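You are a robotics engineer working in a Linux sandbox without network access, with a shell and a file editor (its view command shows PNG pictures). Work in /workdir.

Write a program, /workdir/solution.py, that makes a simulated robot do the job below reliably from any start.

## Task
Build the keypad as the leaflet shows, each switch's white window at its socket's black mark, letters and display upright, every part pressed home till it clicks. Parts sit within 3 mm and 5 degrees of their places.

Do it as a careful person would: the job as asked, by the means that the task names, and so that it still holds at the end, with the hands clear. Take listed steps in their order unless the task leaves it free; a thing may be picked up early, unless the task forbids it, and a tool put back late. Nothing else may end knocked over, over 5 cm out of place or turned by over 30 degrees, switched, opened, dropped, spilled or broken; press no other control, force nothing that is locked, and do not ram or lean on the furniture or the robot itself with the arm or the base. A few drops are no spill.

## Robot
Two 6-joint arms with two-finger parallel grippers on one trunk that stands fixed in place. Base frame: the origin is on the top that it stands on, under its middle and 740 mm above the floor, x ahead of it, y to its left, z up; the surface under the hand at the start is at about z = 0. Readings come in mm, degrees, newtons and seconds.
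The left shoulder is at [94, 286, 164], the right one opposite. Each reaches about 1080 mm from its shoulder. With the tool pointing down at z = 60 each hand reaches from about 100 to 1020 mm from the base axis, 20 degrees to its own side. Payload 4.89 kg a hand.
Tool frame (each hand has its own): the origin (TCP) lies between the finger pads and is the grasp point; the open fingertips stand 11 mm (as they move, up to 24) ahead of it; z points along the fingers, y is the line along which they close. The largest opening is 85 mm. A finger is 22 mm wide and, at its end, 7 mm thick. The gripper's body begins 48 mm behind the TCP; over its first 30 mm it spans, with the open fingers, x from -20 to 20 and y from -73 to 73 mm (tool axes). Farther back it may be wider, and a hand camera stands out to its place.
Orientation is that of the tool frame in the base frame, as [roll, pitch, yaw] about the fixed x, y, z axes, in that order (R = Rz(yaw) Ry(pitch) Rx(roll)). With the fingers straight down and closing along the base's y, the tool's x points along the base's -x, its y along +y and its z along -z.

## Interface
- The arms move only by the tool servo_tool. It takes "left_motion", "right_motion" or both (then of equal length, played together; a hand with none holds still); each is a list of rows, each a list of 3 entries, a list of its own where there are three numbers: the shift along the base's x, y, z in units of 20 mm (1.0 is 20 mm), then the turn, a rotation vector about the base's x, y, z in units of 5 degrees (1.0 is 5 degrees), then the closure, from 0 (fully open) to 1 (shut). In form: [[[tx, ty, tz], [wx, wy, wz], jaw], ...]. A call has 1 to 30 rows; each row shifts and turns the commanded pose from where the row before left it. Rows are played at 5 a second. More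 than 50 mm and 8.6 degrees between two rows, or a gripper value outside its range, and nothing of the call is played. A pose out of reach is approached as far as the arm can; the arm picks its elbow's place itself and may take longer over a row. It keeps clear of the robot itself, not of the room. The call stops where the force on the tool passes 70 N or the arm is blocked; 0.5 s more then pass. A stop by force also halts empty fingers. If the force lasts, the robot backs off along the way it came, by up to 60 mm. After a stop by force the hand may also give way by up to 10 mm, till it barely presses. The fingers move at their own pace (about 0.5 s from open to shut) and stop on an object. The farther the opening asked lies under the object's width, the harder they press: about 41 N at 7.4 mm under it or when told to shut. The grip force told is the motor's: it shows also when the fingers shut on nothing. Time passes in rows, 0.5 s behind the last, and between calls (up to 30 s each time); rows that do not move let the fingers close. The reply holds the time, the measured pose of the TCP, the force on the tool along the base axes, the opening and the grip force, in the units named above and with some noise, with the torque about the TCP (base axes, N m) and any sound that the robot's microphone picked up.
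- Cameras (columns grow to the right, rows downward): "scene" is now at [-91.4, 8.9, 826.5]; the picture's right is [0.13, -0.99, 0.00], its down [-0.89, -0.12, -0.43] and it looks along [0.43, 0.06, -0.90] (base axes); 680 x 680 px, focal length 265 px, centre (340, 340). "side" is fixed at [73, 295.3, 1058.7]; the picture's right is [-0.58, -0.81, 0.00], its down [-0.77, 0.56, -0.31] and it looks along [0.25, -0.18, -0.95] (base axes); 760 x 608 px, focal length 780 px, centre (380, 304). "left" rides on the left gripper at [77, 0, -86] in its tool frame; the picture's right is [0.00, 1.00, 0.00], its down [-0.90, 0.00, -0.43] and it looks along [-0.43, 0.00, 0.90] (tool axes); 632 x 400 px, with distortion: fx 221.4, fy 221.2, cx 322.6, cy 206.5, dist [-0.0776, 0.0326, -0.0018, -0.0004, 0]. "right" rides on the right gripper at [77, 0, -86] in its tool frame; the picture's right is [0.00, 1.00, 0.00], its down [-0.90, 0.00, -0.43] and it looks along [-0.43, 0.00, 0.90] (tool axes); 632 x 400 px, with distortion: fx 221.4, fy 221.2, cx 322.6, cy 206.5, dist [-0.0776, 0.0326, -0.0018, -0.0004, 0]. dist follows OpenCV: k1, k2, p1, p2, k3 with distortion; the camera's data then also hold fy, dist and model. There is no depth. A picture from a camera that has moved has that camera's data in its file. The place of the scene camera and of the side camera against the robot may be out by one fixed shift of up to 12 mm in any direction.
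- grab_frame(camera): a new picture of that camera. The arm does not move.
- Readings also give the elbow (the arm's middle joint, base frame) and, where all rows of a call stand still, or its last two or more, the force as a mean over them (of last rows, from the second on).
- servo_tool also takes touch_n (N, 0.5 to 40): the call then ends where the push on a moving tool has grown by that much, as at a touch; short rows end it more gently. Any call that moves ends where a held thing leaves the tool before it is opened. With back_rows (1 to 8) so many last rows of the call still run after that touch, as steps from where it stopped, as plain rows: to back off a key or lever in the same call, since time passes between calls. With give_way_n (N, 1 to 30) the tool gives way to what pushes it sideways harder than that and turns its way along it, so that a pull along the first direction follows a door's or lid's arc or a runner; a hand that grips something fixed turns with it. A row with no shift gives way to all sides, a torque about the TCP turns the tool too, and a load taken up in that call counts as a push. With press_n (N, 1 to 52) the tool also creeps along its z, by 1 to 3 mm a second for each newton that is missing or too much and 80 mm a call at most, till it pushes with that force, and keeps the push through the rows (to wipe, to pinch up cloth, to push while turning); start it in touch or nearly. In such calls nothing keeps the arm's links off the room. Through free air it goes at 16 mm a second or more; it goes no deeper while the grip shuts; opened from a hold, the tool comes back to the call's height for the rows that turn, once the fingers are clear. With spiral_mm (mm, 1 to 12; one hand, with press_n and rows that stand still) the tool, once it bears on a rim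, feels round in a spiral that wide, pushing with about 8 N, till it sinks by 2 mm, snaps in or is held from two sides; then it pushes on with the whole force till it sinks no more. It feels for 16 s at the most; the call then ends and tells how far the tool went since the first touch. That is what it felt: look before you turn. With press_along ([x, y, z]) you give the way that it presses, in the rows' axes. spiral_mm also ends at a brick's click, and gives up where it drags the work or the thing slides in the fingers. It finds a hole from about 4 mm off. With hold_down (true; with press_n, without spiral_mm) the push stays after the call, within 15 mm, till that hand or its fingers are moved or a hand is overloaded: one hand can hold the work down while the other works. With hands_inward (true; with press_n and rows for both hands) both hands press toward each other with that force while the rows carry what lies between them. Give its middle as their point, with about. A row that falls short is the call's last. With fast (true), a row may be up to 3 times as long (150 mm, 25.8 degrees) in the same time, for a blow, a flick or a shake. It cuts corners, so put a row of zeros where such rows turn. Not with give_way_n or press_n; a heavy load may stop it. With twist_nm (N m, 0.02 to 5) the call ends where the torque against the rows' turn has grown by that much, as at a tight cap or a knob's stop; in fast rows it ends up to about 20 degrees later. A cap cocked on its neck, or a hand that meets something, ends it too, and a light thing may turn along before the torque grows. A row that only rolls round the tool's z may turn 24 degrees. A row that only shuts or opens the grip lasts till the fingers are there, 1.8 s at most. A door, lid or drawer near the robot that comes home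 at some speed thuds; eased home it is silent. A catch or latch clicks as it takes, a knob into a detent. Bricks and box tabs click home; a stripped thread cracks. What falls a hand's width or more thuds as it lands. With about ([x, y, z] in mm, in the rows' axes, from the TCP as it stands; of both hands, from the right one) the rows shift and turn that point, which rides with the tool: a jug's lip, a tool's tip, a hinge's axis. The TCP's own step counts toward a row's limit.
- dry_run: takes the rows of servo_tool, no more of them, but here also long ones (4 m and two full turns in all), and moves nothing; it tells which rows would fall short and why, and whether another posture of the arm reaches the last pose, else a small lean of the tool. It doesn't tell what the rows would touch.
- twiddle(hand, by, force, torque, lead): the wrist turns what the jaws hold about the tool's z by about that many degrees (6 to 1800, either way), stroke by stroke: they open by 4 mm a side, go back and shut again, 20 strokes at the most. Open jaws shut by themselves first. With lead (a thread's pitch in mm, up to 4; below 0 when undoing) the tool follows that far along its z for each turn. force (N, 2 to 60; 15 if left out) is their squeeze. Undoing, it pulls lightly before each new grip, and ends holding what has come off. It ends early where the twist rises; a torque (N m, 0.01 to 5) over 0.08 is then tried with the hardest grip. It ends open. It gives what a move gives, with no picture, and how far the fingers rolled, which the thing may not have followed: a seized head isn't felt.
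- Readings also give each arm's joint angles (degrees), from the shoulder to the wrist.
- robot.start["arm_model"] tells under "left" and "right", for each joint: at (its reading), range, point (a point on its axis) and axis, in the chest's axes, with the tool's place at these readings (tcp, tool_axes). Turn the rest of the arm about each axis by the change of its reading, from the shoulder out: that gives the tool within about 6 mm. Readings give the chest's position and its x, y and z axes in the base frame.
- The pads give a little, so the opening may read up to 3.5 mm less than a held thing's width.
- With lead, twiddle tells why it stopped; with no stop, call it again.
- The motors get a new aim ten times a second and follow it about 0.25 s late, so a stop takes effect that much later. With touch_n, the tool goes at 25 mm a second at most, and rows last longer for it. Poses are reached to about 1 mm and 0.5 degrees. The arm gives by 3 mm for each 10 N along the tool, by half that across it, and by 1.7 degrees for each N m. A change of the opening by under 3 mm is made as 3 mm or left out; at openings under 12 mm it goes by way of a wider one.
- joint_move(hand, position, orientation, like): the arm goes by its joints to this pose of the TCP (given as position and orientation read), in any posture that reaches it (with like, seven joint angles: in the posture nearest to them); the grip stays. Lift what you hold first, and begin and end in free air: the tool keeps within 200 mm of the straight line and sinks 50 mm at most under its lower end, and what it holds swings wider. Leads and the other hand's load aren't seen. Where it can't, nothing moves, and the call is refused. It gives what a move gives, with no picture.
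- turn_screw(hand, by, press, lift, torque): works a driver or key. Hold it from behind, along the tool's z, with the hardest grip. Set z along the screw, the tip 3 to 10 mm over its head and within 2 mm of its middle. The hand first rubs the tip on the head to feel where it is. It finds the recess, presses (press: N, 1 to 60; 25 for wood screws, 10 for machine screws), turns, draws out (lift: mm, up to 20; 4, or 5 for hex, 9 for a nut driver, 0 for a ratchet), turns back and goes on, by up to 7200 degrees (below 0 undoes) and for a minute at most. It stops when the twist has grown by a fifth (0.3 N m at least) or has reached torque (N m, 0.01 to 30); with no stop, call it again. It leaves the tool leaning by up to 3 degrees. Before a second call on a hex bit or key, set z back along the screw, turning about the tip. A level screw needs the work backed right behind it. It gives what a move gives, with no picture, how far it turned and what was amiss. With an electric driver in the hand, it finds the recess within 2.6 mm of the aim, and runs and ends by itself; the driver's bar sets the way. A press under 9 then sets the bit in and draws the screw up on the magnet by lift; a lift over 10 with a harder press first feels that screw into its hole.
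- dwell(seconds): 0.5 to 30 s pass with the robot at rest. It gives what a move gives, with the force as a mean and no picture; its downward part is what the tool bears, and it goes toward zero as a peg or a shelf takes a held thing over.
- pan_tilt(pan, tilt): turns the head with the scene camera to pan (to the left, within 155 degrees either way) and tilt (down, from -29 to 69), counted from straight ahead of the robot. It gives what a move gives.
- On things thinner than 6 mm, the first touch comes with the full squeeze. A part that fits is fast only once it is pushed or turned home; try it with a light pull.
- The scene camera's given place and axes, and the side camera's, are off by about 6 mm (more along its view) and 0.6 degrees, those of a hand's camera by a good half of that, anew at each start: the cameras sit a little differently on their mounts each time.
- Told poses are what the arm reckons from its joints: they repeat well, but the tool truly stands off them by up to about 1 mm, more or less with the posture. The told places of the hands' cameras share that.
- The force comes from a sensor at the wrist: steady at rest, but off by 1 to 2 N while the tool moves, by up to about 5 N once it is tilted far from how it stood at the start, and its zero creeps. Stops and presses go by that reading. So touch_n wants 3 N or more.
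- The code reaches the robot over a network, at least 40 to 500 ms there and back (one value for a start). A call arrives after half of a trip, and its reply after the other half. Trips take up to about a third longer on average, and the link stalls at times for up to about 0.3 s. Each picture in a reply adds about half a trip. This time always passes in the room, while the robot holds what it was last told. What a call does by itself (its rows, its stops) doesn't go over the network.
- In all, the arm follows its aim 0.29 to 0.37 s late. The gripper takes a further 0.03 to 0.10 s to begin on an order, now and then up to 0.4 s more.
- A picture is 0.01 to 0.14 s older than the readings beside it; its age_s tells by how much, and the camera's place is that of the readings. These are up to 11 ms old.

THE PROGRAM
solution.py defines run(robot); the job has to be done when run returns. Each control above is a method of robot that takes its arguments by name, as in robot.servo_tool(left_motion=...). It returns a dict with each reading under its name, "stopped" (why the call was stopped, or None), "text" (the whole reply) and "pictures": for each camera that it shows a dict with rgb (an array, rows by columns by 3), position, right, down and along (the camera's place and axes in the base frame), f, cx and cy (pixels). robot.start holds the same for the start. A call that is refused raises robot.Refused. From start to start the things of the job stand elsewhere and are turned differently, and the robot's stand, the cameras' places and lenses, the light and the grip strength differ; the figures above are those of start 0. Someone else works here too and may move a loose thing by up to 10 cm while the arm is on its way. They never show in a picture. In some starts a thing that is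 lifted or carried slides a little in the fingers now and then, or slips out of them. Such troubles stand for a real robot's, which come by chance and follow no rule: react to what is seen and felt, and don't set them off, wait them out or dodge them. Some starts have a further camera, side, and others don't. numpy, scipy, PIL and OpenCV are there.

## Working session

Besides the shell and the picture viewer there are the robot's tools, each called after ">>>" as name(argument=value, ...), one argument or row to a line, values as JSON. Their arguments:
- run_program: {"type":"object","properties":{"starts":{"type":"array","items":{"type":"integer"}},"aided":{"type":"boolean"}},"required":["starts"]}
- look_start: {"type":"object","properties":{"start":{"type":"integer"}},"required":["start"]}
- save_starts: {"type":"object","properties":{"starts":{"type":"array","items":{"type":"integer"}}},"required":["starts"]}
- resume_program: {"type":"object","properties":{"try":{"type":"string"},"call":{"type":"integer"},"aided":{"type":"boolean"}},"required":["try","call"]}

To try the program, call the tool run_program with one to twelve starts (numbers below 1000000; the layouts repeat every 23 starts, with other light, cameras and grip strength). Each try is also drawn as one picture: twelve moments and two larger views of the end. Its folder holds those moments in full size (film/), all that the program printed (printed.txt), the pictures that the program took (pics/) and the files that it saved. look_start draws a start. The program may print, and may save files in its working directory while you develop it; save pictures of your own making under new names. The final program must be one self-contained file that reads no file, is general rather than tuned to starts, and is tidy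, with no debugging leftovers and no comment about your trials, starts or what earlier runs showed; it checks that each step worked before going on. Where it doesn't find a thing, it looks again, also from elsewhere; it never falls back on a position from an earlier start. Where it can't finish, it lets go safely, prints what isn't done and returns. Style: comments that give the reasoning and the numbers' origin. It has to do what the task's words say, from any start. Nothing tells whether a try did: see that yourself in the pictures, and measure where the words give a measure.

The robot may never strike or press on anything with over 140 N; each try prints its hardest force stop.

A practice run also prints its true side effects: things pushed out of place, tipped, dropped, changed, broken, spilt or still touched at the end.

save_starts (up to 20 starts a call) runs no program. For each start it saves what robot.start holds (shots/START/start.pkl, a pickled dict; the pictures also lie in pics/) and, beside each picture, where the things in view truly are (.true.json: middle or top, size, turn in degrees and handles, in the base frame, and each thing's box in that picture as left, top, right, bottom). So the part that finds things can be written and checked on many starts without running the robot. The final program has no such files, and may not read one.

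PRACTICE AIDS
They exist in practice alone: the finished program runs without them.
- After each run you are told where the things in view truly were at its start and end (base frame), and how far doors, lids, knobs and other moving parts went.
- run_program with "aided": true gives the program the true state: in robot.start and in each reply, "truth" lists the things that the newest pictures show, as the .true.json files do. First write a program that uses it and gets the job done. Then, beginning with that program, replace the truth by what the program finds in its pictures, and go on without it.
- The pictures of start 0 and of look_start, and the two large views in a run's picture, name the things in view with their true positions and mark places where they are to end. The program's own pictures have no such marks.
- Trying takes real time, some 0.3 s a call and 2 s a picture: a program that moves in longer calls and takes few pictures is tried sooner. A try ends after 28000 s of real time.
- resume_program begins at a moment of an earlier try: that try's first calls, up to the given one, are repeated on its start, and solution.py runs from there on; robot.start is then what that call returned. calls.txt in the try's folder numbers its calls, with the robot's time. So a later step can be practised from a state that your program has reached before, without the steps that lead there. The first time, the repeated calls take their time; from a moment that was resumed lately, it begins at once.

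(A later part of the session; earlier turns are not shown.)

View /workdir/tmp/a.png

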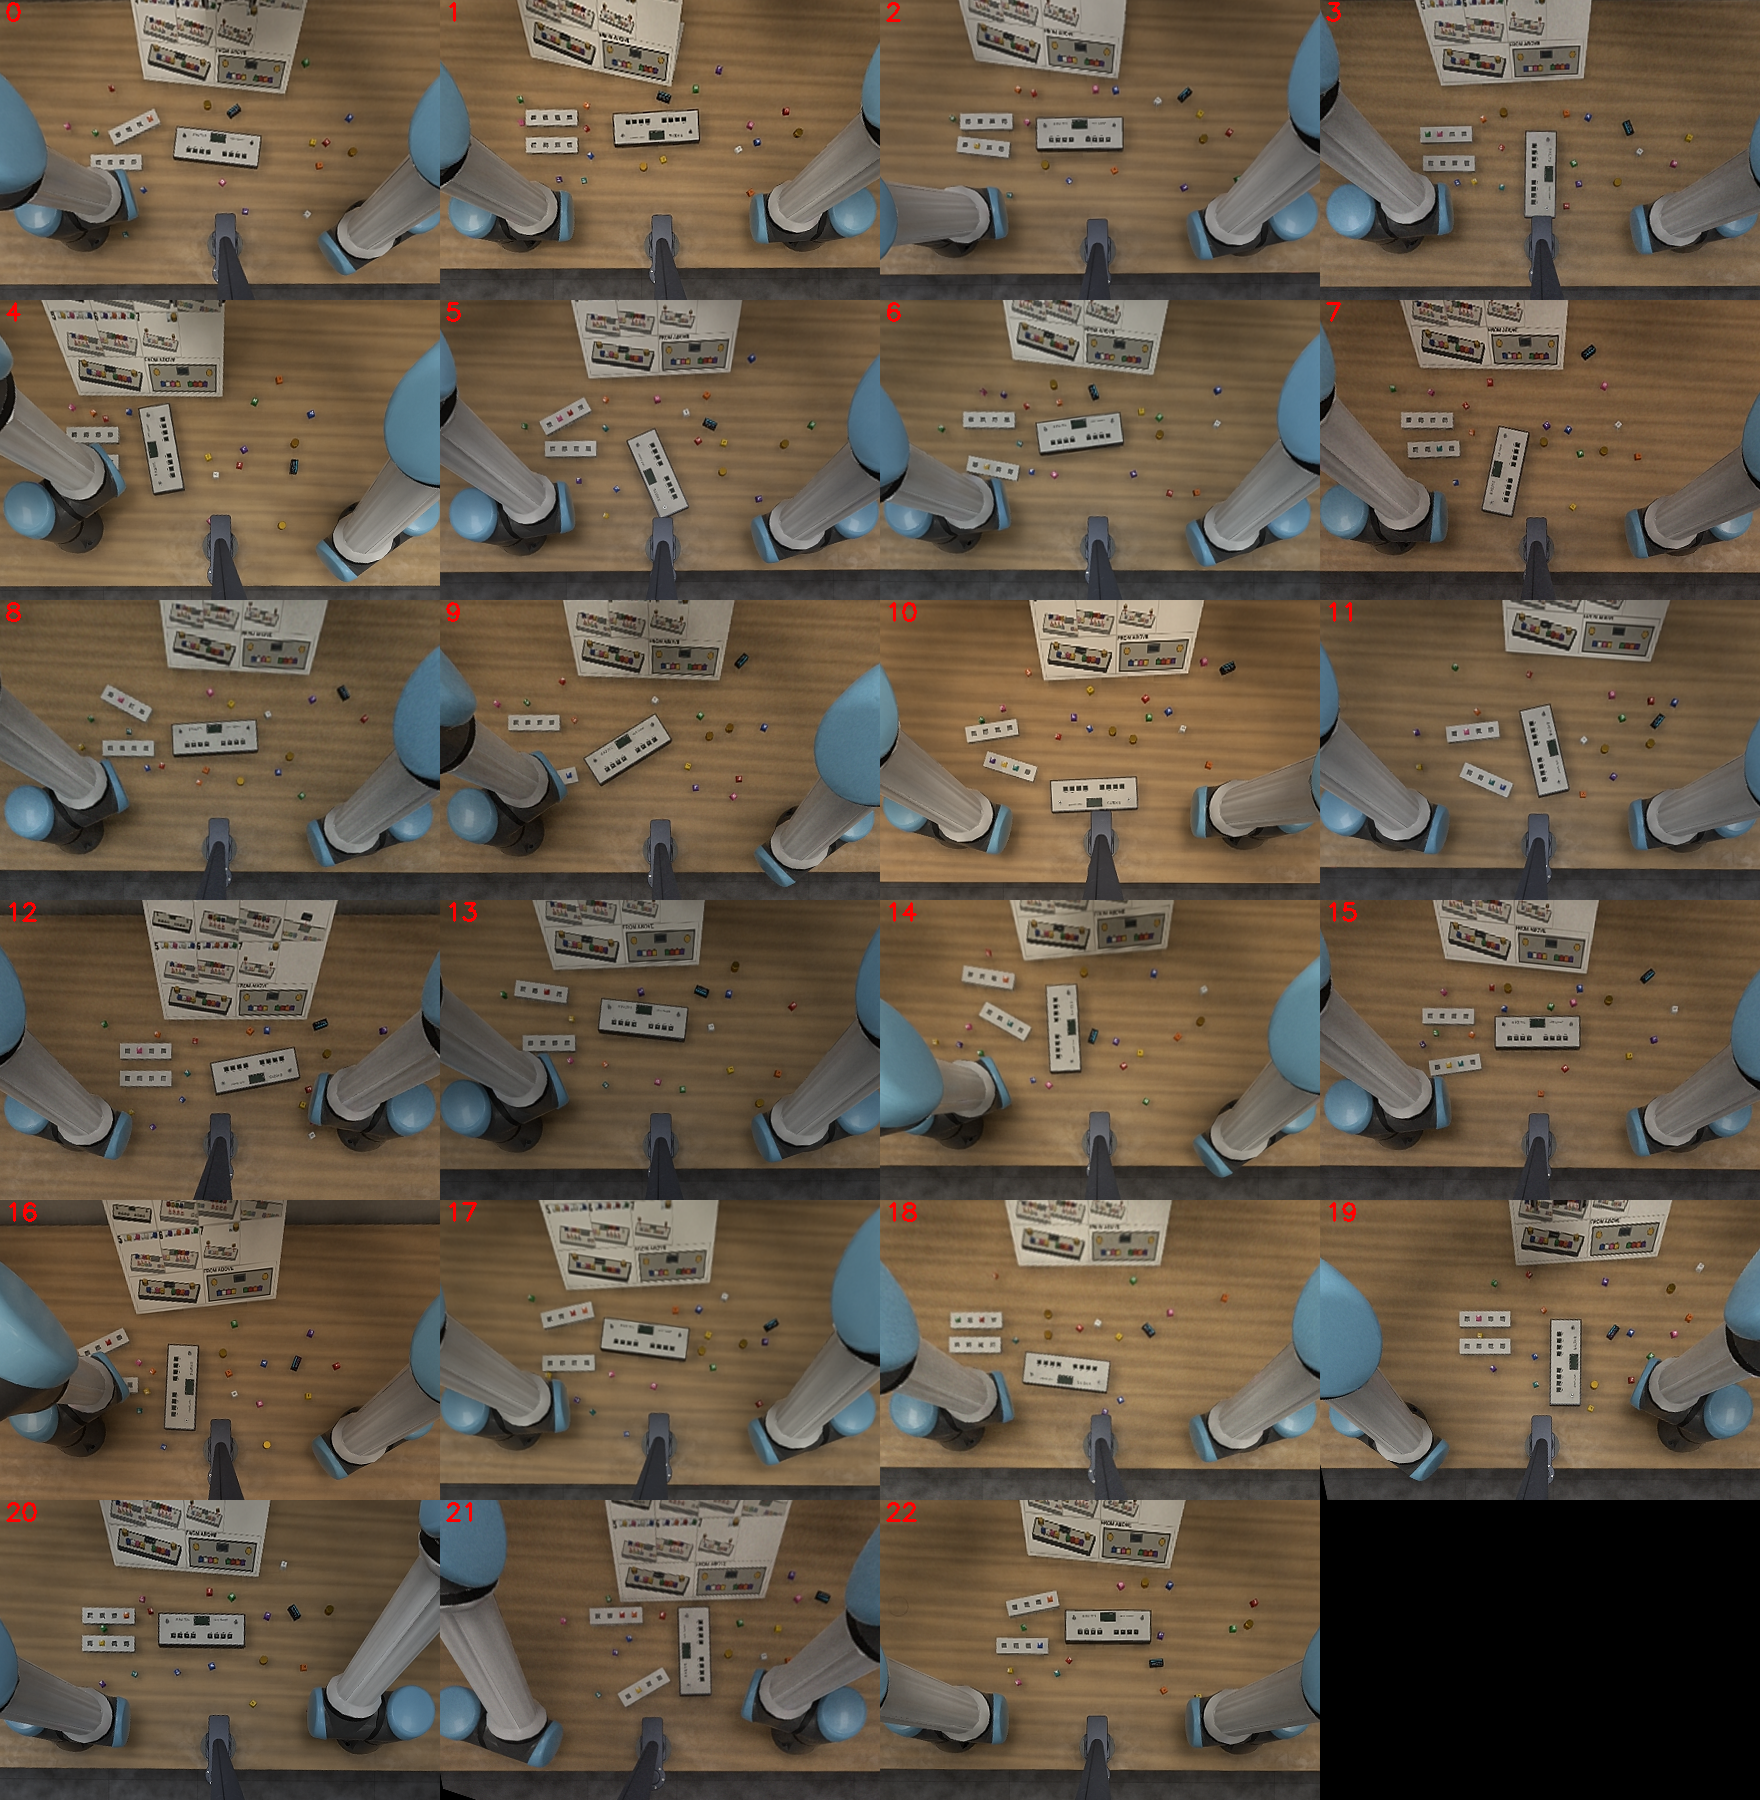

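```bash
cd /workdir; cat > dev/base.py <<'EOF'
import numpy as np, pickle, cv2
from scipy.spatial.transform import Rotation as Rot
np.set_printoptions(precision=2,suppress=True,linewidth=160)
def Rm(rpy): return Rot.from_euler('xyz', rpy, degrees=True).as_matrix()
def RZ(a): return Rot.from_euler('z', a, degrees=True).as_matrix()
def RY(a): return Rot.from_euler('y', a, degrees=True).as_matrix()
def RX(a): return Rot.from_euler('x', a, degrees=True).as_matrix()
def down(yaw): return RZ(yaw) @ np.diag([-1.,1,-1])
class A:
    def __init__(s, robot):
        s.r=robot; s.last=robot.start; s.jaw={'left':0.,'right':0.}; s.out=[]
    def pose(s,hand): return np.array(s.last[hand+'_position']), Rm(s.last[hand+'_orientation'])
    def rows(s,hand,p,R,step=45,hold=0):
        p0,R0=s.pose(hand)
        d=np.array(p)-p0; w=Rot.from_matrix(R@R0.T).as_rotvec(degrees=True)
        n=int(max(1,np.ceil(np.linalg.norm(d)/step),np.ceil(np.linalg.norm(w)/8)))
        return [[list(d/n/20),list(w/n/5),s.jaw[hand]] for i in range(n)]+[[[0,0,0],[0,0,0],s.jaw[hand]]]*hold
    def play(s,hand,rows,**kw):
        while rows:
            s.last=s.r.servo_tool(**{hand+'_motion':rows[:30]},**kw); rows=rows[30:]
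        return s.last
    def move(s, hand, p, R, step=45, hold=0, **kw):
        return s.play(hand,s.rows(hand,p,R,step,hold),**kw)
    def rel(s,hand,d,n=1,hold=0,**kw):
        return s.play(hand,[[list(np.array(d)/n/20),[0,0,0],s.jaw[hand]]]*n+[[[0,0,0],[0,0,0],s.jaw[hand]]]*hold,**kw)
    def grip(s,hand,w):
        s.jaw[hand]=float(np.clip(1-w/85,0,1)); return s.rel(hand,[0,0,0],1,hold=2)
    def show(s,hand,tag=''):
        l=s.last
        std=('time_s','left_','right_','chest','head pan')
        print(tag,l['time_s'],l[hand+'_position'],l[hand+'_orientation'],'F',l[hand+'_ft_force'],'w',l[hand+'_grip_width'],l[hand+'_grip_force'],l['stopped'],[x for x in l['text'].split('\n') if not x.startswith(std)])
    def pic(s,c,tag=''):
        r=s.r.grab_frame(camera=c); r=dict(r); r['tag']=tag; s.out.append(r); s.last=r; return r
    def save(s): pickle.dump(s.out,open('out.pkl','wb'))
EOF
cat > dev/e1.py <<'EOF'
def run(robot):
    a=A(robot); h='right'
    a.move(h,[350,-200,150],down(0)); a.show(h,'move')
    for i in range(3): a.rel(h,[0,0,0]); a.show(h,'zero')
    for i in range(4): a.rel(h,[0.3,0,0]); a.show(h,'+.3x')
    for i in range(3): a.rel(h,[0,0,-1]); a.show(h,'-1z')
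    for i in range(3): a.move(h,[350,-200,150],down(0)); a.show(h,'corr')
    a.move(h,[300,-100,100],down(60),hold=3); a.show(h,'move hold')
    for i in range(2): a.move(h,[300,-100,100],down(60)); a.show(h,'corr')
    for w in (60,40,30,24,20,16,10,0,85):
        a.grip(h,w); a.show(h,'w%d'%w); a.pic(h,'w%d'%w)
    a.move(h,[300,-100,200],down(0))
    for p,yaw in [((79,28,10),180),((79,28,10),90),((120,0,10),180),((120,0,10),0),((171,387,10),90),((171,387,10),-90),((259,502,10),0),((93,-243,10),0),((93,-243,10),180),((126,-293,10),90)]:
        r=robot.dry_run(right_motion=a.rows(h,[p[0],p[1],200],down(yaw-.01),400)[:0]+[[list((np.array([p[0],p[1],200])-a.pose(h)[0])/20),[0,0,(yaw-.01)/5],0.7]]+[[[0,0,-1.9],[0,0,0],0.7]]*5)
        print(p,yaw,r['text'] if 'text' in r else r, [k for k in r])
    a.save()
EOF
cat dev/base.py dev/e1.py > solution.py
```

```text
(no output)
```

>>> run_program(
  starts=[0],
  aided=true,
)

```text
start 0: the program crashed; ended at 44 s after 35 calls; force stops 0; side effects: none; picture: runs/005_start0/film.png
truly, at the start (base frame, mm): keypad case middle [287.0, 22.0, 18.0], turned -97.0 degrees; key switch middle [468.0, 333.0, 9.0], turned -165.0 degrees; key switch middle [247.0, 447.0, 9.0], turned -139.0 degrees; key switch middle [337.0, 383.0, 9.0], turned -139.0 degrees; key switch middle [374.0, 218.0, 15.0], turned -64.0 degrees; key switch middle [357.0, 465.0, 9.0], turned 24.0 degrees; score display middle [398.0, -28.0, 6.0], turned 128.0 degrees; tall keycap middle [376.0, -368.0, 6.0], turned 51.0 degrees; tall keycap middle [93.0, -243.0, 6.0], turned -40.0 degrees; tall keycap middle [189.0, 7.0, 6.0], turned 138.0 degrees; tall keycap middle [304.0, -260.0, 6.0], turned 76.0 degrees; tall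 keycap middle [539.0, -240.0, 6.0], turned -153.0 degrees; tall keycap middle [304.0, -300.0, 6.0], turned 132.0 degrees; tall keycap middle [236.0, -279.0, 6.0], turned 11.0 degrees; tall keycap middle [103.0, -61.0, 6.0], turned -8.0 degrees; volume knob middle [416.0, 50.0, 8.0], turned 14.0 degrees
truly, at the end (base frame, mm): keypad case middle [287.0, 22.0, 18.0], turned -97.0 degrees; key switch middle [468.0, 333.0, 9.0], turned -165.0 degrees; key switch middle [247.0, 447.0, 9.0], turned -139.0 degrees; key switch middle [337.0, 383.0, 9.0], turned -139.0 degrees; key switch middle [374.0, 218.0, 15.0], turned -64.0 degrees; key switch middle [36.0, 295.0, 9.0], turned 113.0 degrees; key switch middle [357.0, 465.0, 9.0], turned 24.0 degrees; score display middle [398.0, -28.0, 6.0], turned 128.0 degrees; tall keycap middle [376.0, -368.0, 6.0], turned 51.0 degrees; tall keycap middle [93.0, -243.0, 6.0], turned -40.0 degrees; tall keycap middle [189.0, 7.0, 6.0], turned 138.0 degrees; tall keycap middle [304.0, -260.0, 6.0], turned 76.0 degrees; tall keycap middle [539.0, -240.0, 6.0], turned -153.0 degrees; tall keycap middle [304.0, -300.0, 6.0], turned 132.0 degrees; tall keycap middle [236.0, -279.0, 6.0], turned 11.0 degrees; tall keycap middle [103.0, -61.0, 6.0], turned -8.0 degrees
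, -0.1] w 85.3 0.0 None ["right joints allow a turn about the tool's z of: [200.0, -140.0]"]
corr 23.5 [300.6, -100.6, 99.7] [179.8, 0.3, -120.1] F [-0.1, -0.4, -0.1] w 85.3 0.1 None ["right joints allow a turn about the tool's z of: [200.0, -140.0]"]
w60 25.3 [300.6, -100.5, 100.7] [179.8, 0.3, -119.6] F [-0.4, -0.2, -0.6] w 60.1 0.0 None ["right joints allow a turn about the tool's z of: [200.0, -140.0]"]
w40 27.6 [300.5, -100.5, 100.6] [179.8, 0.3, -119.6] F [-0.5, -0.1, -0.4] w 39.9 0.2 None ["right joints allow a turn about the tool's z of: [200.0, -140.0]"]
w30 29.8 [300.5, -100.5, 100.6] [179.8, 0.3, -119.6] F [-0.4, -0.2, -0.4] w 30.0 0.0 None ["right joints allow a turn about the tool's z of: [200.0, -140.0]"]
w24 32.0 [300.5, -100.5, 100.5] [179.8, 0.3, -119.6] F [-0.4, -0.2, -0.5] w 23.9 0.1 None ["right joints allow a turn about the tool's z of: [200.0, -140.0]"]
w20 34.3 [300.5, -100.5, 100.5] [179.8, 0.3, -119.6] F [-0.4, -0.2, -0.6] w 19.9 0.0 None ["right joints allow a turn about the tool's z of: [200.0, -140.0]"]
w16 36.5 [300.5, -100.5, 100.5] [179.8, 0.3, -119.6] F [-0.3, -0.3, -0.7] w 16.0 0.0 None ["right joints allow a turn about the tool's z of: [200.0, -140.0]"]
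w10 38.8 [300.5, -100.5, 100.4] [179.8, 0.3, -119.6] F [-0.4, 0.0, -0.5] w 10.1 0.1 None ["right joints allow a turn about the tool's z of: [200.0, -140.0]"]
w0 41.1 [300.5, -100.5, 100.4] [179.8, 0.3, -119.6] F [-0.3, 0.1, -0.7] w 0.0 31.5 None ["right joints allow a turn about the tool's z of: [200.0, -140.0]"]
w85 43.8 [300.5, -100.5, 100.3] [179.8, 0.3, -119.6] F [-0.4, -0.2, -0.7] w 85.3 0.1 None ["right joints allow a turn about the tool's z of: [200.0, -140.0]"]
Traceback (most recent call last):
  File "solution.py", line 46, in run
    a.move(h,[300,-100,200],down(0))
    ~~~~~~^^^^^^^^^^^^^^^^^^^^^^^^^^
  File "solution.py", line 23, in move
    return s.play(hand,s.rows(hand,p,R,step,hold),**kw)
                       ~~~~~~^^^^^^^^^^^^^^^^^^^^
  File "solution.py", line 14, in rows
    p0,R0=s.pose(hand)
          ~~~~~~^^^^^^
  File "solution.py", line 12, in pose
    def pose(s,hand): return np.array(s.last[hand+'_position']), Rm(s.last[hand+'_orientation'])
                                      ~~~~~~^^^^^^^^^^^^^^^^^^
KeyError: 'right_position'
```

```bash
cd /workdir; cat $(ls -d runs/* | tail -1)/printed.txt | cut -c1-900
```

```text
move 2.2 [350.2, -199.9, 150.3] [179.8, 0.1, -180.0] F [-0.3, -0.2, 0.0] w 85.3 0.0 None ["right joints allow a turn about the tool's z of: [160.0, -190.0]"]
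zero 3.4 [350.3, -199.8, 150.2] [-180.0, 0.0, 180.0] F [-0.4, -0.1, 0.3] w 85.3 0.0 None ["right joints allow a turn about the tool's z of: [160.0, -190.0]"]
zero 4.6 [350.3, -199.8, 150.2] [-180.0, 0.0, 180.0] F [-0.2, -0.1, 0.1] w 85.3 0.1 None ["right joints allow a turn about the tool's z of: [160.0, -190.0]"]
zero 5.8 [350.3, -199.8, 150.2] [-180.0, 0.0, 180.0] F [-0.2, -0.1, 0.0] w 85.3 0.1 None ["right joints allow a turn about the tool's z of: [160.0, -190.0]"]
+.3x 7.0 [350.3, -199.8, 150.2] [-180.0, 0.0, 180.0] F [-0.1, -0.1, 0.2] w 85.3 0.1 None ["right joints allow a turn about the tool's z of: [160.0, -190.0]"]
+.3x 8.2 [350.3, -199.8, 150.2] [-180.0, 0.0, 180.0] F [-0.2, -0.2, 0.0] w 85.3 0.0 None ["right joints allow a turn about the tool's z of: [160.0, -190.0]"]
+.3x 9.4 [351.2, -199.7, 150.3] [-180.0, 0.0, 180.0] F [-0.4, 0.4, 0.3] w 85.3 0.1 None ["right joints allow a turn about the tool's z of: [160.0, -190.0]"]
+.3x 10.6 [351.2, -199.7, 150.3] [-180.0, 0.0, 180.0] F [-0.3, 0.2, 0.1] w 85.3 0.1 None ["right joints allow a turn about the tool's z of: [160.0, -190.0]"]
-1z 11.8 [351.3, -200.0, 149.0] [-180.0, 0.0, 180.0] F [-0.5, 0.0, -0.1] w 85.3 0.1 None ["right joints allow a turn about the tool's z of: [160.0, -190.0]"]
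-1z 13.1 [351.1, -199.9, 148.0] [-180.0, 0.0, 180.0] F [-0.2, 0.0, -0.3] w 85.3 0.1 None ["right joints allow a turn about the tool's z of: [160.0, -190.0]"]
-1z 14.3 [351.1, -199.7, 147.1] [-180.0, 0.0, 180.0] F [-0.1, -0.3, -0.4] w 85.3 0.1 None ["right joints allow a turn about the tool's z of: [160.0, -190.0]"]
corr 15.5 [350.3, -201.0, 150.0] [-180.0, 0.0, 180.0] F [-0.3, -0.4, -0.3] w 85.3 0.0 None ["right joints allow a turn about the tool's z of: [160.0, -190.0]"]
corr 16.7 [350.1, -199.5, 150.2] [-180.0, 0.0, 180.0] F [0.1, -0.5, -0.5] w 85.3 0.0 None ["right joints allow a turn about the tool's z of: [160.0, -190.0]"]
corr 17.9 [350.1, -200.3, 149.8] [-180.0, 0.0, 180.0] F [-0.1, -0.2, -0.4] w 85.3 0.0 None ["right joints allow a turn about the tool's z of: [160.0, -190.0]"]
move hold 21.1 [299.0, -100.4, 100.4] [-179.9, -0.1, -120.1] F [-0.5, -0.4, -0.4] w 85.3 0.1 None ["right joints allow a turn about the tool's z of: [200.0, -140.0]"]
corr 22.4 [300.4, -98.9, 99.7] [-179.9, -0.1, -120.1] F [-0.2, -0.3, -0.1] w 85.3 0.0 None ["right joints allow a turn about the tool's z of: [200.0, -140.0]"]
corr 23.5 [300.6, -100.6, 99.7] [179.8, 0.3, -120.1] F [-0.1, -0.4, -0.1] w 85.3 0.1 None ["right joints allow a turn about the tool's z of: [200.0, -140.0]"]
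w60 25.3 [300.6, -100.5, 100.7] [179.8, 0.3, -119.6] F [-0.4, -0.2, -0.6] w 60.1 0.0 None ["right joints allow a turn about the tool's z of: [200.0, -140.0]"]
w40 27.6 [300.5, -100.5, 100.6] [179.8, 0.3, -119.6] F [-0.5, -0.1, -0.4] w 39.9 0.2 None ["right joints allow a turn about the tool's z of: [200.0, -140.0]"]
w30 29.8 [300.5, -100.5, 100.6] [179.8, 0.3, -119.6] F [-0.4, -0.2, -0.4] w 30.0 0.0 None ["right joints allow a turn about the tool's z of: [200.0, -140.0]"]
w24 32.0 [300.5, -100.5, 100.5] [179.8, 0.3, -119.6] F [-0.4, -0.2, -0.5] w 23.9 0.1 None ["right joints allow a turn about the tool's z of: [200.0, -140.0]"]
w20 34.3 [300.5, -100.5, 100.5] [179.8, 0.3, -119.6] F [-0.4, -0.2, -0.6] w 19.9 0.0 None ["right joints allow a turn about the tool's z of: [200.0, -140.0]"]
w16 36.5 [300.5, -100.5, 100.5] [179.8, 0.3, -119.6] F [-0.3, -0.3, -0.7] w 16.0 0.0 None ["right joints allow a turn about the tool's z of: [200.0, -140.0]"]
w10 38.8 [300.5, -100.5, 100.4] [179.8, 0.3, -119.6] F [-0.4, 0.0, -0.5] w 10.1 0.1 None ["right joints allow a turn about the tool's z of: [200.0, -140.0]"]
w0 41.1 [300.5, -100.5, 100.4] [179.8, 0.3, -119.6] F [-0.3, 0.1, -0.7] w 0.0 31.5 None ["right joints allow a turn about the tool's z of: [200.0, -140.0]"]
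w85 43.8 [300.5, -100.5, 100.3] [179.8, 0.3, -119.6] F [-0.4, -0.2, -0.7] w 85.3 0.1 None ["right joints allow a turn about the tool's z of: [200.0, -140.0]"]
Traceback (most recent call last):
  File "solution.py", line 46, in run
    a.move(h,[300,-100,200],down(0))
    ~~~~~~^^^^^^^^^^^^^^^^^^^^^^^^^^
  File "solution.py", line 23, in move
    return s.play(hand,s.rows(hand,p,R,step,hold),**kw)
                       ~~~~~~^^^^^^^^^^^^^^^^^^^^
  File "solution.py", line 14, in rows
    p0,R0=s.pose(hand)
          ~~~~~~^^^^^^
  File "solution.py", line 12, in pose
    def pose(s,hand): return np.array(s.last[hand+'_position']), Rm(s.last[hand+'_orientation'])
                                      ~~~~~~^^^^^^^^^^^^^^^^^^
KeyError: 'right_position'
```

```bash
cd /workdir; python3 - <<'EOF'
s=open('dev/base.py').read()
s=s.replace("s.out.append(r); s.last=r; return r","r['state']={k:v for k,v in s.last.items() if k!='pictures'}; s.out.append(r); return r")
s=s.replace("class A:","LOG=open('log.txt','w',buffering=1)\nimport builtins\ndef print(*a): builtins.print(*a,file=LOG)\nclass A:")
s=s.replace("s.out=[]\n","s.out=[]\n        s.cmd={h:s.pose(h) for h in ('left','right')}\n")
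s=s.replace("        p0,R0=s.pose(hand)\n","        p0,R0=s.cmd[hand]\n")
s=s.replace("""            s.last=s.r.servo_tool(**{hand+'_motion':rows[:30]},**kw); rows=rows[30:]
""","""            s.last=s.r.servo_tool(**{hand+'_motion':rows[:30]},**kw)
            p,R=s.cmd[hand]
            for t,w,j in rows[:30]: p=p+20*np.array(t); R=Rot.from_rotvec(5*np.array(w),degrees=True).as_matrix()@R
            s.cmd[hand]=(p,R); rows=rows[30:]
            if s.last['stopped'] or 'press_n' in kw: s.cmd[hand]=s.pose(hand); break
""")
s=s.replace("if not x.startswith(std)]","if not x.startswith(std) and 'joints allow' not in x]")
s+='''    def err(s,hand):
        p,R=s.pose(hand); return np.r_[p-s.cmd[hand][0],Rot.from_matrix(R@s.cmd[hand][1].T).as_rotvec(degrees=True)]
'''
open('dev/base.py','w').write(s)
EOF
cat > dev/e1.py <<'EOF'
def run(robot):
    a=A(robot); h='right'
    rng=np.random.default_rng(0)
    def e(t): print(t.ljust(10),a.err(h),np.array(a.last[h+'_joint angles']))
    for k in range(4):
        p=np.array([300,-100,100])+rng.uniform(-40,40,3); y=rng.uniform(-60,60)
        a.move(h,p,down(y)); e('move')
        a.rel(h,[0,0,0]); e('zero')
        a.rel(h,[0,0,0],hold=5); e('zero6')
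        a.rel(h,[0,0,-10],n=5); e('down10')
        a.rel(h,[0,0,-3],n=6); e('down3')
        a.rel(h,[0,0,-3],n=6,touch_n=5); e('down3t')
        a.rel(h,[0,0,0]); e('zero')
    for i in range(10): a.rel(h,[0,.2,0]); e('+.2y')
    a.move(h,[300,-100,100],down(0))
    for w in (60,40,30,24,20,16,10,0,85):
        a.grip(h,w); r=a.pic(h,'w%d'%w)
    print(r['text'],list(r))
    a.move(h,[300,-100,200],down(0))
    for p,yaw in [((79,28,10),180),((79,28,10),90),((120,0,10),170),((120,0,10),0),((171,387,10),90),((171,387,10),-90),((259,502,10),0),((93,-243,10),0),((36,295,10),90)]:
        r=robot.dry_run(right_motion=[[list((np.array([p[0],p[1],200])-a.pose(h)[0])/20),[0,0,(yaw-.01)/5],0.7]]+[[[0,0,-1.9],[0,0,0],0.7]]*5)
        print(p,yaw,r['text'] if 'text' in r else r, [k for k in r])
    a.save()
EOF
cat dev/base.py dev/e1.py > solution.py
```

```text
(no output)
```

>>> run_program(
  starts=[0],
  aided=true,
)

```text
start 0: the program ran to its end; ended at 94 s after 67 calls; force stops 0; side effects: none; picture: runs/006_start0/film.png
truly, at the start (base frame, mm): keypad case middle [287.0, 22.0, 18.0], turned -97.0 degrees; key switch middle [468.0, 333.0, 9.0], turned -165.0 degrees; key switch middle [247.0, 447.0, 9.0], turned -139.0 degrees; key switch middle [337.0, 383.0, 9.0], turned -139.0 degrees; key switch middle [374.0, 218.0, 15.0], turned -64.0 degrees; key switch middle [357.0, 465.0, 9.0], turned 24.0 degrees; score display middle [398.0, -28.0, 6.0], turned 128.0 degrees; tall keycap middle [376.0, -368.0, 6.0], turned 51.0 degrees; tall keycap middle [93.0, -243.0, 6.0], turned -40.0 degrees; tall keycap middle [189.0, 7.0, 6.0], turned 138.0 degrees; tall keycap middle [304.0, -260.0, 6.0], turned 76.0 degrees; tall keycap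 middle [539.0, -240.0, 6.0], turned -153.0 degrees; tall keycap middle [304.0, -300.0, 6.0], turned 132.0 degrees; tall keycap middle [236.0, -279.0, 6.0], turned 11.0 degrees; tall keycap middle [103.0, -61.0, 6.0], turned -8.0 degrees; volume knob middle [416.0, 50.0, 8.0], turned 14.0 degrees
truly, at the end (base frame, mm): keypad case middle [287.0, 22.0, 18.0], turned -97.0 degrees; key switch middle [468.0, 333.0, 9.0], turned -165.0 degrees; key switch middle [247.0, 447.0, 9.0], turned -139.0 degrees; key switch middle [337.0, 383.0, 9.0], turned -139.0 degrees; key switch middle [167.0, 240.0, 9.0], turned -48.0 degrees; key switch middle [374.0, 218.0, 15.0], turned -64.0 degrees; key switch middle [357.0, 465.0, 9.0], turned 24.0 degrees; score display middle [398.0, -28.0, 6.0], turned 128.0 degrees; tall keycap middle [376.0, -368.0, 6.0], turned 51.0 degrees; tall keycap middle [93.0, -243.0, 6.0], turned -40.0 degrees; tall keycap middle [189.0, 7.0, 6.0], turned 138.0 degrees; tall keycap middle [304.0, -260.0, 6.0], turned 76.0 degrees; tall keycap middle [539.0, -240.0, 6.0], turned -153.0 degrees; tall keycap middle [304.0, -300.0, 6.0], turned 132.0 degrees; tall keycap middle [236.0, -279.0, 6.0], turned 11.0 degrees; tall keycap middle [103.0, -61.0, 6.0], turned -8.0 degrees
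```

```bash
cd /workdir; cat $(ls -d runs/* | tail -1)/log.txt | cut -c1-700
```

```text
move       [ 0.44 -0.08  0.92 -0.08 -0.05  0.02] [ 30.3  -0.4   0.  136.5 136.2  90.1  88.2]
zero       [-0.26 -0.08  0.12 -0.14  0.03  0.12] [ 30.3  -0.2   0.  136.5 136.2  90.1  88.2]
zero6      [-0.26 -0.08  0.12 -0.14  0.03  0.12] [ 30.3  -0.3   0.  136.5 136.2  90.1  88.2]
down10     [ 0.14  0.42 -0.08 -0.14  0.03  0.12] [ 30.4   1.3   0.  137.2 138.3  90.1  88.2]
down3      [ 0.14  0.22  0.12 -0.14  0.03  0.12] [ 30.4   1.7   0.  137.4 139.   90.1  88.2]
down3t     [-0.06  0.12  0.42 -0.14  0.03  0.12] [ 30.4   2.1   0.  137.6 139.6  90.1  88.2]
zero       [-0.06  0.12  0.42 -0.14  0.03  0.12] [ 30.4   2.1   0.  137.5 139.6  90.1  88.2]
move       [-0.06 -0.22  0.77 -0.13 -0.18  0.26] [ 35.6   1.2   0.  126.1 127.4  90.2   7.8]
zero       [-0.06 -0.22  0.77 -0.13 -0.18  0.16] [ 35.5   1.2   0.  126.1 127.4  90.2   7.8]
zero6      [-0.06 -0.22  0.77 -0.13 -0.18  0.16] [ 35.5   1.2   0.  126.1 127.4  90.2   7.8]
down10     [ 0.04 -0.02  1.07 -0.13 -0.18  0.16] [ 35.5   2.2   0.  126.9 129.2  90.2   7.8]
down3      [ 0.24 -0.12  0.77 -0.13 -0.18  0.16] [ 35.5   2.6   0.  127.2 129.8  90.2   7.8]
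down3t     [ 0.24 -0.22  0.67 -0.13 -0.18  0.16] [ 35.5   2.9   0.  127.4 130.3  90.2   7.8]
zero       [ 0.24 -0.22  0.67 -0.13 -0.18  0.16] [ 35.5   2.9   0.  127.4 130.3  90.2   7.8]
move       [-0.19  0.89  0.73 -0.05  0.09 -0.13] [ 37.5  -1.9   0.  126.1 124.1  90.   97.3]
zero       [-0.09  0.79  0.73 -0.05  0.09 -0.13] [ 37.5  -1.9   0.  126.2 124.2  90.   97.3]
zero6      [-0.09  0.79  0.73 -0.05  0.09 -0.03] [ 37.5  -1.9   0.  126.2 124.2  90.   97.3]
down10     [-0.09  0.89  0.73 -0.05  0.09 -0.03] [ 37.5  -0.9   0.  127.  126.   90.   97.3]
down3      [-0.19  0.69  0.83 -0.05  0.09 -0.03] [ 37.5  -0.6   0.  127.2 126.5  90.   97.3]
down3t     [-0.29  0.89  1.23 -0.05  0.09 -0.03] [ 37.5  -0.4   0.  127.4 127.   90.   97.3]
zero       [-0.29  0.89  1.33 -0.05  0.09 -0.03] [ 37.5  -0.4   0.  127.4 127.   90.   97.3]
move       [-0.59  0.51  0.23 -0.02  0.14  0.02] [ 26.5  -7.4   0.  132.3 124.8  89.9  65.4]
zero       [-0.59  0.71  0.23 -0.16  0.13  0.02] [ 26.6  -7.3   0.  132.2 124.8  90.1  65.5]
zero6      [-0.59  0.71  0.23 -0.16  0.13  0.02] [ 26.6  -7.3   0.  132.2 124.8  90.1  65.5]
down10     [-0.09  1.21  0.63 -0.16  0.13  0.02] [ 26.6  -6.2   0.  133.1 126.7  90.1  65.5]
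down3      [-0.19  0.91  0.83 -0.16  0.13  0.02] [ 26.6  -5.9   0.  133.3 127.2  90.1  65.5]
down3t     [-0.29  1.21  0.83 -0.16  0.13  0.02] [ 26.6  -5.6   0.  133.6 127.8  90.1  65.5]
zero       [-0.19  1.21  0.93 -0.16  0.13  0.02] [ 26.6  -5.6   0.  133.6 127.8  90.1  65.5]
+.2y       [-0.19  1.01  0.93 -0.16  0.13  0.02] [ 26.6  -5.6   0.  133.6 127.8  90.1  65.5]
+.2y       [-0.19  0.81  0.93 -0.16  0.13  0.02] [ 26.6  -5.6   0.  133.6 127.8  90.1  65.5]
+.2y       [-0.19  0.61  0.93 -0.16  0.13  0.02] [ 26.6  -5.6   0.  133.6 127.8  90.1  65.5]
+.2y       [-0.29  1.01  0.83 -0.16  0.13  0.02] [ 26.7  -5.5   0.  133.5 127.9  90.1  65.6]
+.2y       [-0.29  0.81  0.83 -0.16  0.13  0.02] [ 26.7  -5.5   0.  133.5 127.9  90.1  65.6]
+.2y       [-0.29  0.61  0.83 -0.16  0.13  0.02] [ 26.7  -5.5   0.  133.5 127.9  90.1  65.6]
+.2y       [-0.29  0.41  0.83 -0.16  0.13  0.02] [ 26.7  -5.5   0.  133.5 127.9  90.1  65.6]
+.2y       [-0.29  0.21  0.83 -0.16  0.13  0.02] [ 26.7  -5.5   0.  133.5 127.9  90.1  65.6]
+.2y       [-0.59  1.21  0.73 -0.16  0.13  0.02] [ 26.9  -5.4   0.  133.4 127.9  90.1  65.8]
+.2y       [-0.59  1.01  0.73 -0.16  0.13  0.02] [ 26.9  -5.4   0.  133.4 127.9  90.1  65.8]
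taken ['stopped', 'text', 'taken', 'truth', 'pictures', 'tag', 'state']
(79, 28, 10) 180 every row is in reach ['stopped', 'text', 'every row is in reach', 'truth', 'pictures']
(79, 28, 10) 90 right hand would fall short: row 4, 5, 6 (row 4: the arm would meet the robot's body; short by 14.0 mm and 0.0 degrees; no clear posture reaches the last pose from here) ['stopped', 'text', 'right hand would fall short', 'truth', 'pictures']
(120, 0, 10) 170 every row is in reach ['stopped', 'text', 'every row is in reach', 'truth', 'pictures']
(120, 0, 10) 0 every row is in reach ['stopped', 'text', 'every row is in reach', 'truth', 'pictures']
(171, 387, 10) 90 right hand would fall short: row 1, 2, 3, 4, 5, 6 (row 1: the arm would meet the other arm; short by 187.0 mm and 34.0 degrees; no clear posture reaches the last pose from here) ['stopped', 'text', 'right hand would fall short', 'truth', 'pictures']
(171, 387, 10) -90 right hand would fall short: row 1, 2, 3, 4, 5, 6 (row 1: the arm would meet the other arm; short by 150.0 mm and 27.0 degrees; no clear posture reaches the last pose from here) ['stopped', 'text', 'right hand would fall short', 'truth', 'pictures']
(259, 502, 10) 0 right hand would fall short: row 1, 2, 3, 4, 5, 6 (row 1: joint 3 at its end (1 is at the shoulder); short by 66.0 mm and 0.0 degrees; no clear posture reaches the last pose from here) ['stopped', 'text', 'right hand would fall short', 'truth', 'pictures']
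(93, -243, 10) 0 right hand would fall short: row 3, 4, 5, 6 (row 3: the arm would meet the robot's body; short by 24.0 mm and 0.0 degrees; no clear posture reaches the last pose from here; it does with the tool turned by [0.0, -15.0, 0.0] degrees about the base axes) ['stopped', 'text', 'right hand would fall short', 'truth', 'pictures']
(36, 295, 10) 90 right hand would fall short: row 1, 2, 3, 4, 5, 6 (row 1: the arm would meet the other arm; short by 176.0 mm and 34.0 degrees; no clear posture reaches the last pose from here) ['stopped', 'text', 'right hand would fall short', 'truth', 'pictures']
```

```bash
cd /workdir
cat > dev/e2.py <<'EOF'
def run(robot):
    a=A(robot); h='right'
    a.move('left',[400,450,300],down(0))
    a.move(h,[400,-6,300],down(0))
    a.move(h,[180,-150,200],down(0))
    for w in (85,60,45,30,22,16,0):
        a.move(h,[180,-150,32],down(0)); a.grip(h,w)
        a.rel(h,[0,0,-26 if w>50 else -14],n=26,touch_n=4); a.show(h,'touch w%d'%w)
        a.rel(h,[0,0,0],hold=1); a.show(h,'   ')
    a.move(h,[180,-150,100],down(0)); a.grip(h,85)
    c=np.array([287.,22,0])
    for yaw,off,z,pitch in [(0,(45,0),110,0),(0,(50,60),60,0),(0,(50,-60),60,0),(-45,(30,-30),80,0),(-90,(0,-60),70,0),(-90,(0,0),120,0),(-90,(0,-110),60,0),(45,(30,30),80,0),(90,(0,60),70,0),(90,(0,0),120,0),(90,(0,110),60,0),(0,(60,0),65,25),(0,(60,70),65,25),(0,(60,-70),65,25),(0,(-30,0),60,-25)]:
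        a.move(h,c+[*off,z],RZ(yaw)@RY(pitch)@down(0),hold=2); a.pic(h,'case')
    def showoff(tag,holder,other,sgn):
        # held part at P, seen by the other camera from several sides
        P=np.array([330,0,230.]); 
        a.move(holder,[330,-sgn*0,230+0],down(0)) if False else None
        for tilt,roll in [(90,0),(90,60),(130,0),(50,90)]:
            pass
    # parts on the table from very near: camera low, tool leaning so the fingers are high
    a.move(h,[300,-200,150],down(0))
    def near(hand,p,yaw,tag,pitch=-25,d=30):
        R=RZ(yaw)@RY(pitch)@down(0)
        a.move(hand,np.array([p[0],p[1],0])+RZ(yaw)@[d,0,0]+[0,0,42],R,hold=2); a.pic(hand,tag)
    for yaw in (0,-80,80): near(h,(236,-279),yaw,'cap')
    a.move(h,[300,-200,150],down(0))
    a.move(h,[398,-28,100],down(0))
    for yaw in (-70,-110): near(h,(398,-28),yaw,'disp',0,60)
    a.move(h,[398,-100,150],down(-90))
    a.move(h,[350,-400,250],down(0))
    h='left'
    a.move(h,[400,400,150],down(0))
    for yaw in (0,-60,-139,-90): near(h,(468,333),yaw,'sw')
    a.move(h,[468,333,100],down(-75)); a.grip(h,35)
    a.move(h,[468,333,33.5],down(-75),step=15,hold=2); a.pic(h,'pre'); a.grip(h,0); a.show(h,'grip'); a.pic(h,'held')
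    a.move(h,[468,333,200],down(-75)); a.pic(h,'held')
    # left holds the switch pointing to the right hand
    a.move(h,[380,150,250],down(0))
    P=np.array([350,0,250.])
    for k,(Rl) in enumerate([RX(-90)@down(0),RX(-90)@down(60),RX(-45)@down(0)]):
        a.move(h,P-Rl[:,2]*24,Rl,hold=1)
        for Rr,dd in [(RZ(-90)@RY(0)@down(0),(0,0,0))]:
            pass
        # right camera 60 mm from the switch, switch in the upper part of its picture
        Rr=RZ(-90)@RY(25)@down(0)
        cam=P+[0,-35,50]
        a.move('right',cam-Rr@[77,0,-86]+[0,0,60],Rr); a.show('right','app')
        a.move('right',cam-Rr@[77,0,-86],Rr,hold=2); a.show('right','at'); a.pic('right','swclose')
        a.move('right',cam-Rr@[77,0,-86]+[0,-60,80],Rr)
    a.save()
EOF
cat dev/base.py dev/e2.py > solution.py
```

```text
(no output)
```

>>> run_program(
  starts=[0],
)

```text
start 0: the program ran to its end; ended at 203 s after 111 calls; force stops 0; side effects: kp switch0 is still touched; picture: runs/007_start0/film.png
truly, at the start (base frame, mm): keypad case middle [287.0, 22.0, 18.0], turned -97.0 degrees; key switch middle [468.0, 333.0, 9.0], turned -165.0 degrees; key switch middle [247.0, 447.0, 9.0], turned -139.0 degrees; key switch middle [337.0, 383.0, 9.0], turned -139.0 degrees; key switch middle [374.0, 218.0, 15.0], turned -64.0 degrees; key switch middle [357.0, 465.0, 9.0], turned 24.0 degrees; score display middle [398.0, -28.0, 6.0], turned 128.0 degrees; tall keycap middle [376.0, -368.0, 6.0], turned 51.0 degrees; tall keycap middle [93.0, -243.0, 6.0], turned -40.0 degrees; tall keycap middle [189.0, 7.0, 6.0], turned 138.0 degrees; tall keycap middle [304.0, -260.0, 6.0], turned 76.0 degrees; tall keycap middle [539.0, -240.0, 6.0], turned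 -153.0 degrees; tall keycap middle [304.0, -300.0, 6.0], turned 132.0 degrees; tall keycap middle [236.0, -279.0, 6.0], turned 11.0 degrees; tall keycap middle [103.0, -61.0, 6.0], turned -8.0 degrees; volume knob middle [416.0, 50.0, 8.0], turned 14.0 degrees
truly, at the end (base frame, mm): keypad case middle [287.0, 22.0, 18.0], turned -97.0 degrees; key switch middle [352.0, 9.0, 248.0], turned -90.0 degrees; key switch middle [247.0, 447.0, 9.0], turned -139.0 degrees; key switch middle [337.0, 383.0, 9.0], turned -139.0 degrees; key switch middle [167.0, 240.0, 9.0], turned -48.0 degrees; key switch middle [150.0, 319.0, 9.0], turned -55.0 degrees; key switch middle [374.0, 218.0, 15.0], turned -64.0 degrees; key switch middle [357.0, 465.0, 9.0], turned 24.0 degrees; score display middle [398.0, -28.0, 6.0], turned 128.0 degrees; tall keycap middle [376.0, -368.0, 6.0], turned 51.0 degrees; tall keycap middle [93.0, -243.0, 6.0], turned -40.0 degrees; tall keycap middle [189.0, 7.0, 6.0], turned 138.0 degrees; tall keycap middle [304.0, -260.0, 6.0], turned 76.0 degrees; tall keycap middle [539.0, -240.0, 6.0], turned -153.0 degrees; tall keycap middle [304.0, -300.0, 6.0], turned 132.0 degrees; tall keycap middle [236.0, -279.0, 6.0], turned 11.0 degrees
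```

```bash
cd /workdir; cat $(ls -d runs/* | tail -1)/log.txt | cut -c1-330
```

```text
touch w85 14.4 [180.3, -150.0, 10.9] [180.0, 0.0, 180.0] F [0.1, 0.0, 0.7] w 85.3 0.2 stopped in row 23 (right hand): the force on the tool changed by as much as was asked; the commanded pose now lies on the row's line, as far along as the tool got ["stopped in row 23 (right hand): the force on the tool changed by as much as was
    15.8 [180.3, -150.0, 10.9] [180.0, 0.0, 180.0] F [0.0, -0.1, 0.7] w 85.3 0.0 None []
touch w60 22.7 [180.0, -150.4, 18.9] [180.0, 0.0, 180.0] F [0.1, -0.3, 0.1] w 60.1 0.4 stopped in row 15 (right hand): the force on the tool changed by as much as was asked; the commanded pose now lies on the row's line, as far along as the tool got ["stopped in row 15 (right hand): the force on the tool changed by as much as wa
    24.1 [180.0, -150.4, 18.9] [180.0, 0.0, 180.0] F [0.0, -0.6, 0.0] w 60.1 0.6 None []
touch w45 32.9 [179.8, -149.3, 21.8] [180.0, 0.0, 180.0] F [-0.4, -0.6, 0.4] w 45.1 0.1 stopped in row 25 (right hand): the force on the tool changed by as much as was asked; the commanded pose now lies on the row's line, as far along as the tool got ["stopped in row 25 (right hand): the force on the tool changed by as much as w
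    34.3 [179.8, -149.3, 21.9] [180.0, 0.0, 180.0] F [-0.2, -0.4, -0.1] w 45.1 0.1 None []
touch w30 42.0 [179.9, -150.4, 23.6] [180.0, 0.0, 180.0] F [-0.1, -0.3, -0.5] w 30.0 0.0 stopped in row 20 (right hand): the force on the tool changed by as much as was asked; the commanded pose now lies on the row's line, as far along as the tool got ["stopped in row 20 (right hand): the force on the tool changed by as much as 
    43.5 [179.9, -150.4, 23.6] [180.0, 0.0, 180.0] F [-0.2, -0.3, -0.3] w 30.0 0.1 None []
touch w22 51.4 [179.9, -149.6, 24.0] [180.0, 0.0, 180.0] F [0.2, -0.4, 0.8] w 22.1 0.1 stopped in row 21 (right hand): the force on the tool changed by as much as was asked; the commanded pose now lies on the row's line, as far along as the tool got ["stopped in row 21 (right hand): the force on the tool changed by as much as wa
    52.8 [179.9, -149.6, 24.0] [180.0, 0.0, 180.0] F [0.2, -0.5, 0.5] w 22.1 0.0 None []
touch w16 60.1 [179.8, -150.5, 24.3] [180.0, 0.0, 180.0] F [-0.1, 0.0, 0.9] w 16.0 0.0 stopped in row 18 (right hand): the force on the tool changed by as much as was asked; the commanded pose now lies on the row's line, as far along as the tool got ["stopped in row 18 (right hand): the force on the tool changed by as much as wa
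    61.6 [179.8, -150.5, 24.3] [180.0, 0.0, 180.0] F [0.0, -0.2, 1.1] w 16.0 0.0 None []
touch w0 69.2 [180.8, -149.4, 23.9] [180.0, 0.0, 180.0] F [0.3, -0.3, -0.2] w 0.0 31.1 stopped in row 19 (right hand): the force on the tool changed by as much as was asked; the commanded pose now lies on the row's line, as far along as the tool got ["stopped in row 19 (right hand): the force on the tool changed by as much as wa
    70.6 [180.8, -149.4, 23.9] [180.0, 0.0, 180.0] F [0.5, -0.3, 0.0] w 0.0 31.0 None []
grip 169.5 [467.1, 332.3, 33.4] [179.8, 0.1, 104.7] F [0.6, -0.3, 0.9] w 14.5 41.1 None []
app 182.2 [397.5, -78.2, 291.7] [-133.8, 0.4, 40.1] F [0.0, -1.5, -1.3] w 85.3 0.1 None []
at 184.0 [397.9, -77.7, 231.4] [-133.7, 0.2, 40.0] F [0.3, -1.6, -0.9] w 85.3 0.1 None []
app 190.3 [398.0, -78.0, 291.4] [-133.8, 0.3, 40.1] F [0.4, -1.3, -1.0] w 85.3 0.1 None []
at 192.2 [397.7, -78.3, 231.5] [-133.7, 0.2, 40.0] F [0.4, -1.1, -0.5] w 85.3 0.0 None []
app 198.9 [398.0, -77.9, 291.4] [-133.8, 0.3, 40.1] F [0.3, -1.6, -1.0] w 85.3 0.1 None []
at 200.8 [398.2, -77.7, 231.3] [-133.7, 0.2, 40.0] F [0.4, -1.4, -0.6] w 85.3 0.1 None []
```

```bash
cd /workdir; python3 -c "
import pickle,cv2,numpy as np
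o=pickle.load(open('runs/007_start0/out.pkl','rb'))
std=('time_s','left_','right_','chest','head pan')
for i,r in enumerate(o):
    s=r['state']; h=list(r['pictures'])[0]
    print(i,r['tag'],s[h+'_position'],s[h+'_orientation'],[x for x in s['text'].split('\n') if not x.startswith(std) and 'joints allow' not in x])
ims=[cv2.resize(list(r['pictures'].values())[0]['rgb'][::-1,::-1,::-1],None,fx=.5,fy=.5,interpolation=cv2.INTER_AREA) for r in o]
while len(ims)%5: ims.append(ims[0]*0)
cv2.imwrite('tmp/a.png',np.vstack([np.hstack(ims[k:k+5]) for k in range(0,len(ims),5)]))
" | cut -c1-330
```

```text
0 case [331.3, 21.3, 109.4] [-180.0, 0.0, -180.0] []
1 case [336.2, 81.6, 59.7] [-180.0, 0.0, -180.0] []
2 case [336.3, -38.1, 60.3] [-180.0, 0.1, -180.0] []
3 case [316.6, -8.6, 80.2] [179.8, 0.0, 134.9] []
4 case [286.6, -38.1, 69.7] [179.9, -0.2, 90.1] []
5 case [286.3, 21.9, 119.9] [179.9, -0.2, 90.1] []
6 case [286.3, -88.6, 59.6] [-179.9, 0.0, 90.2] []
7 case [317.1, 51.1, 80.1] [-179.9, -0.1, -135.0] []
8 case [286.9, 81.0, 70.0] [-179.8, 0.0, -90.0] []
9 case [286.9, 20.8, 119.6] [-179.8, 0.0, -90.1] []
10 case [286.7, 130.8, 59.5] [-179.9, 0.0, -90.1] []
11 case [347.2, 20.5, 64.5] [-179.8, -24.7, 179.8] []
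12 case [346.9, 90.7, 64.8] [-179.8, -24.7, 179.8] []
13 case [347.3, -49.2, 64.8] [-179.9, -24.7, 179.8] []
14 case [257.0, 20.4, 59.6] [179.9, 25.2, 179.8] []
15 cap [279.2, -250.1, 83.4] [-180.0, 15.3, -180.0] ["right hand out of reach, approached as far as the arm can: row 3 (row 3: the arm would meet the robot's body; short by 19.0 mm and 3.0 degrees)"]
16 cap [254.4, -279.6, 83.4] [-179.7, 15.4, 100.0] []
17 cap [254.5, -255.8, 83.3] [-179.8, 15.6, 164.9] ["right hand out of reach, approached as far as the arm can: row 9 (row 9: the arm would meet the robot's body; short by 3.0 mm and 7.0 degrees)"]
18 disp [430.6, -91.0, 83.8] [-154.0, 15.9, 22.0] []
19 disp [425.8, -92.8, 83.6] [-153.5, 15.8, 17.2] ['right hand out of reach, approached as far as the arm can: row 2 (row 2: joint 6 at its end (1 is at the shoulder); short by 6.0 mm and 6.0 degrees)']
20 sw [497.4, 332.5, 41.6] [-180.0, 25.1, -180.0] []
21 sw [482.8, 307.0, 41.8] [179.8, 24.9, 119.8] []
22 sw [445.4, 313.1, 41.4] [179.7, 25.1, 40.7] []
23 sw [467.3, 302.7, 41.5] [179.8, 24.9, 89.8] []
24 pre [467.1, 332.3, 33.2] [179.8, 0.1, 104.7] []
25 held [467.1, 332.3, 33.4] [179.8, 0.1, 104.7] []
26 held [467.3, 332.2, 199.5] [179.8, 0.1, 104.7] []
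27 swclose [397.9, -77.7, 231.4] [-133.7, 0.2, 40.0] []
28 swclose [397.7, -78.3, 231.5] [-133.7, 0.2, 40.0] []
29 swclose [398.2, -77.7, 231.3] [-133.7, 0.2, 40.0] []
```

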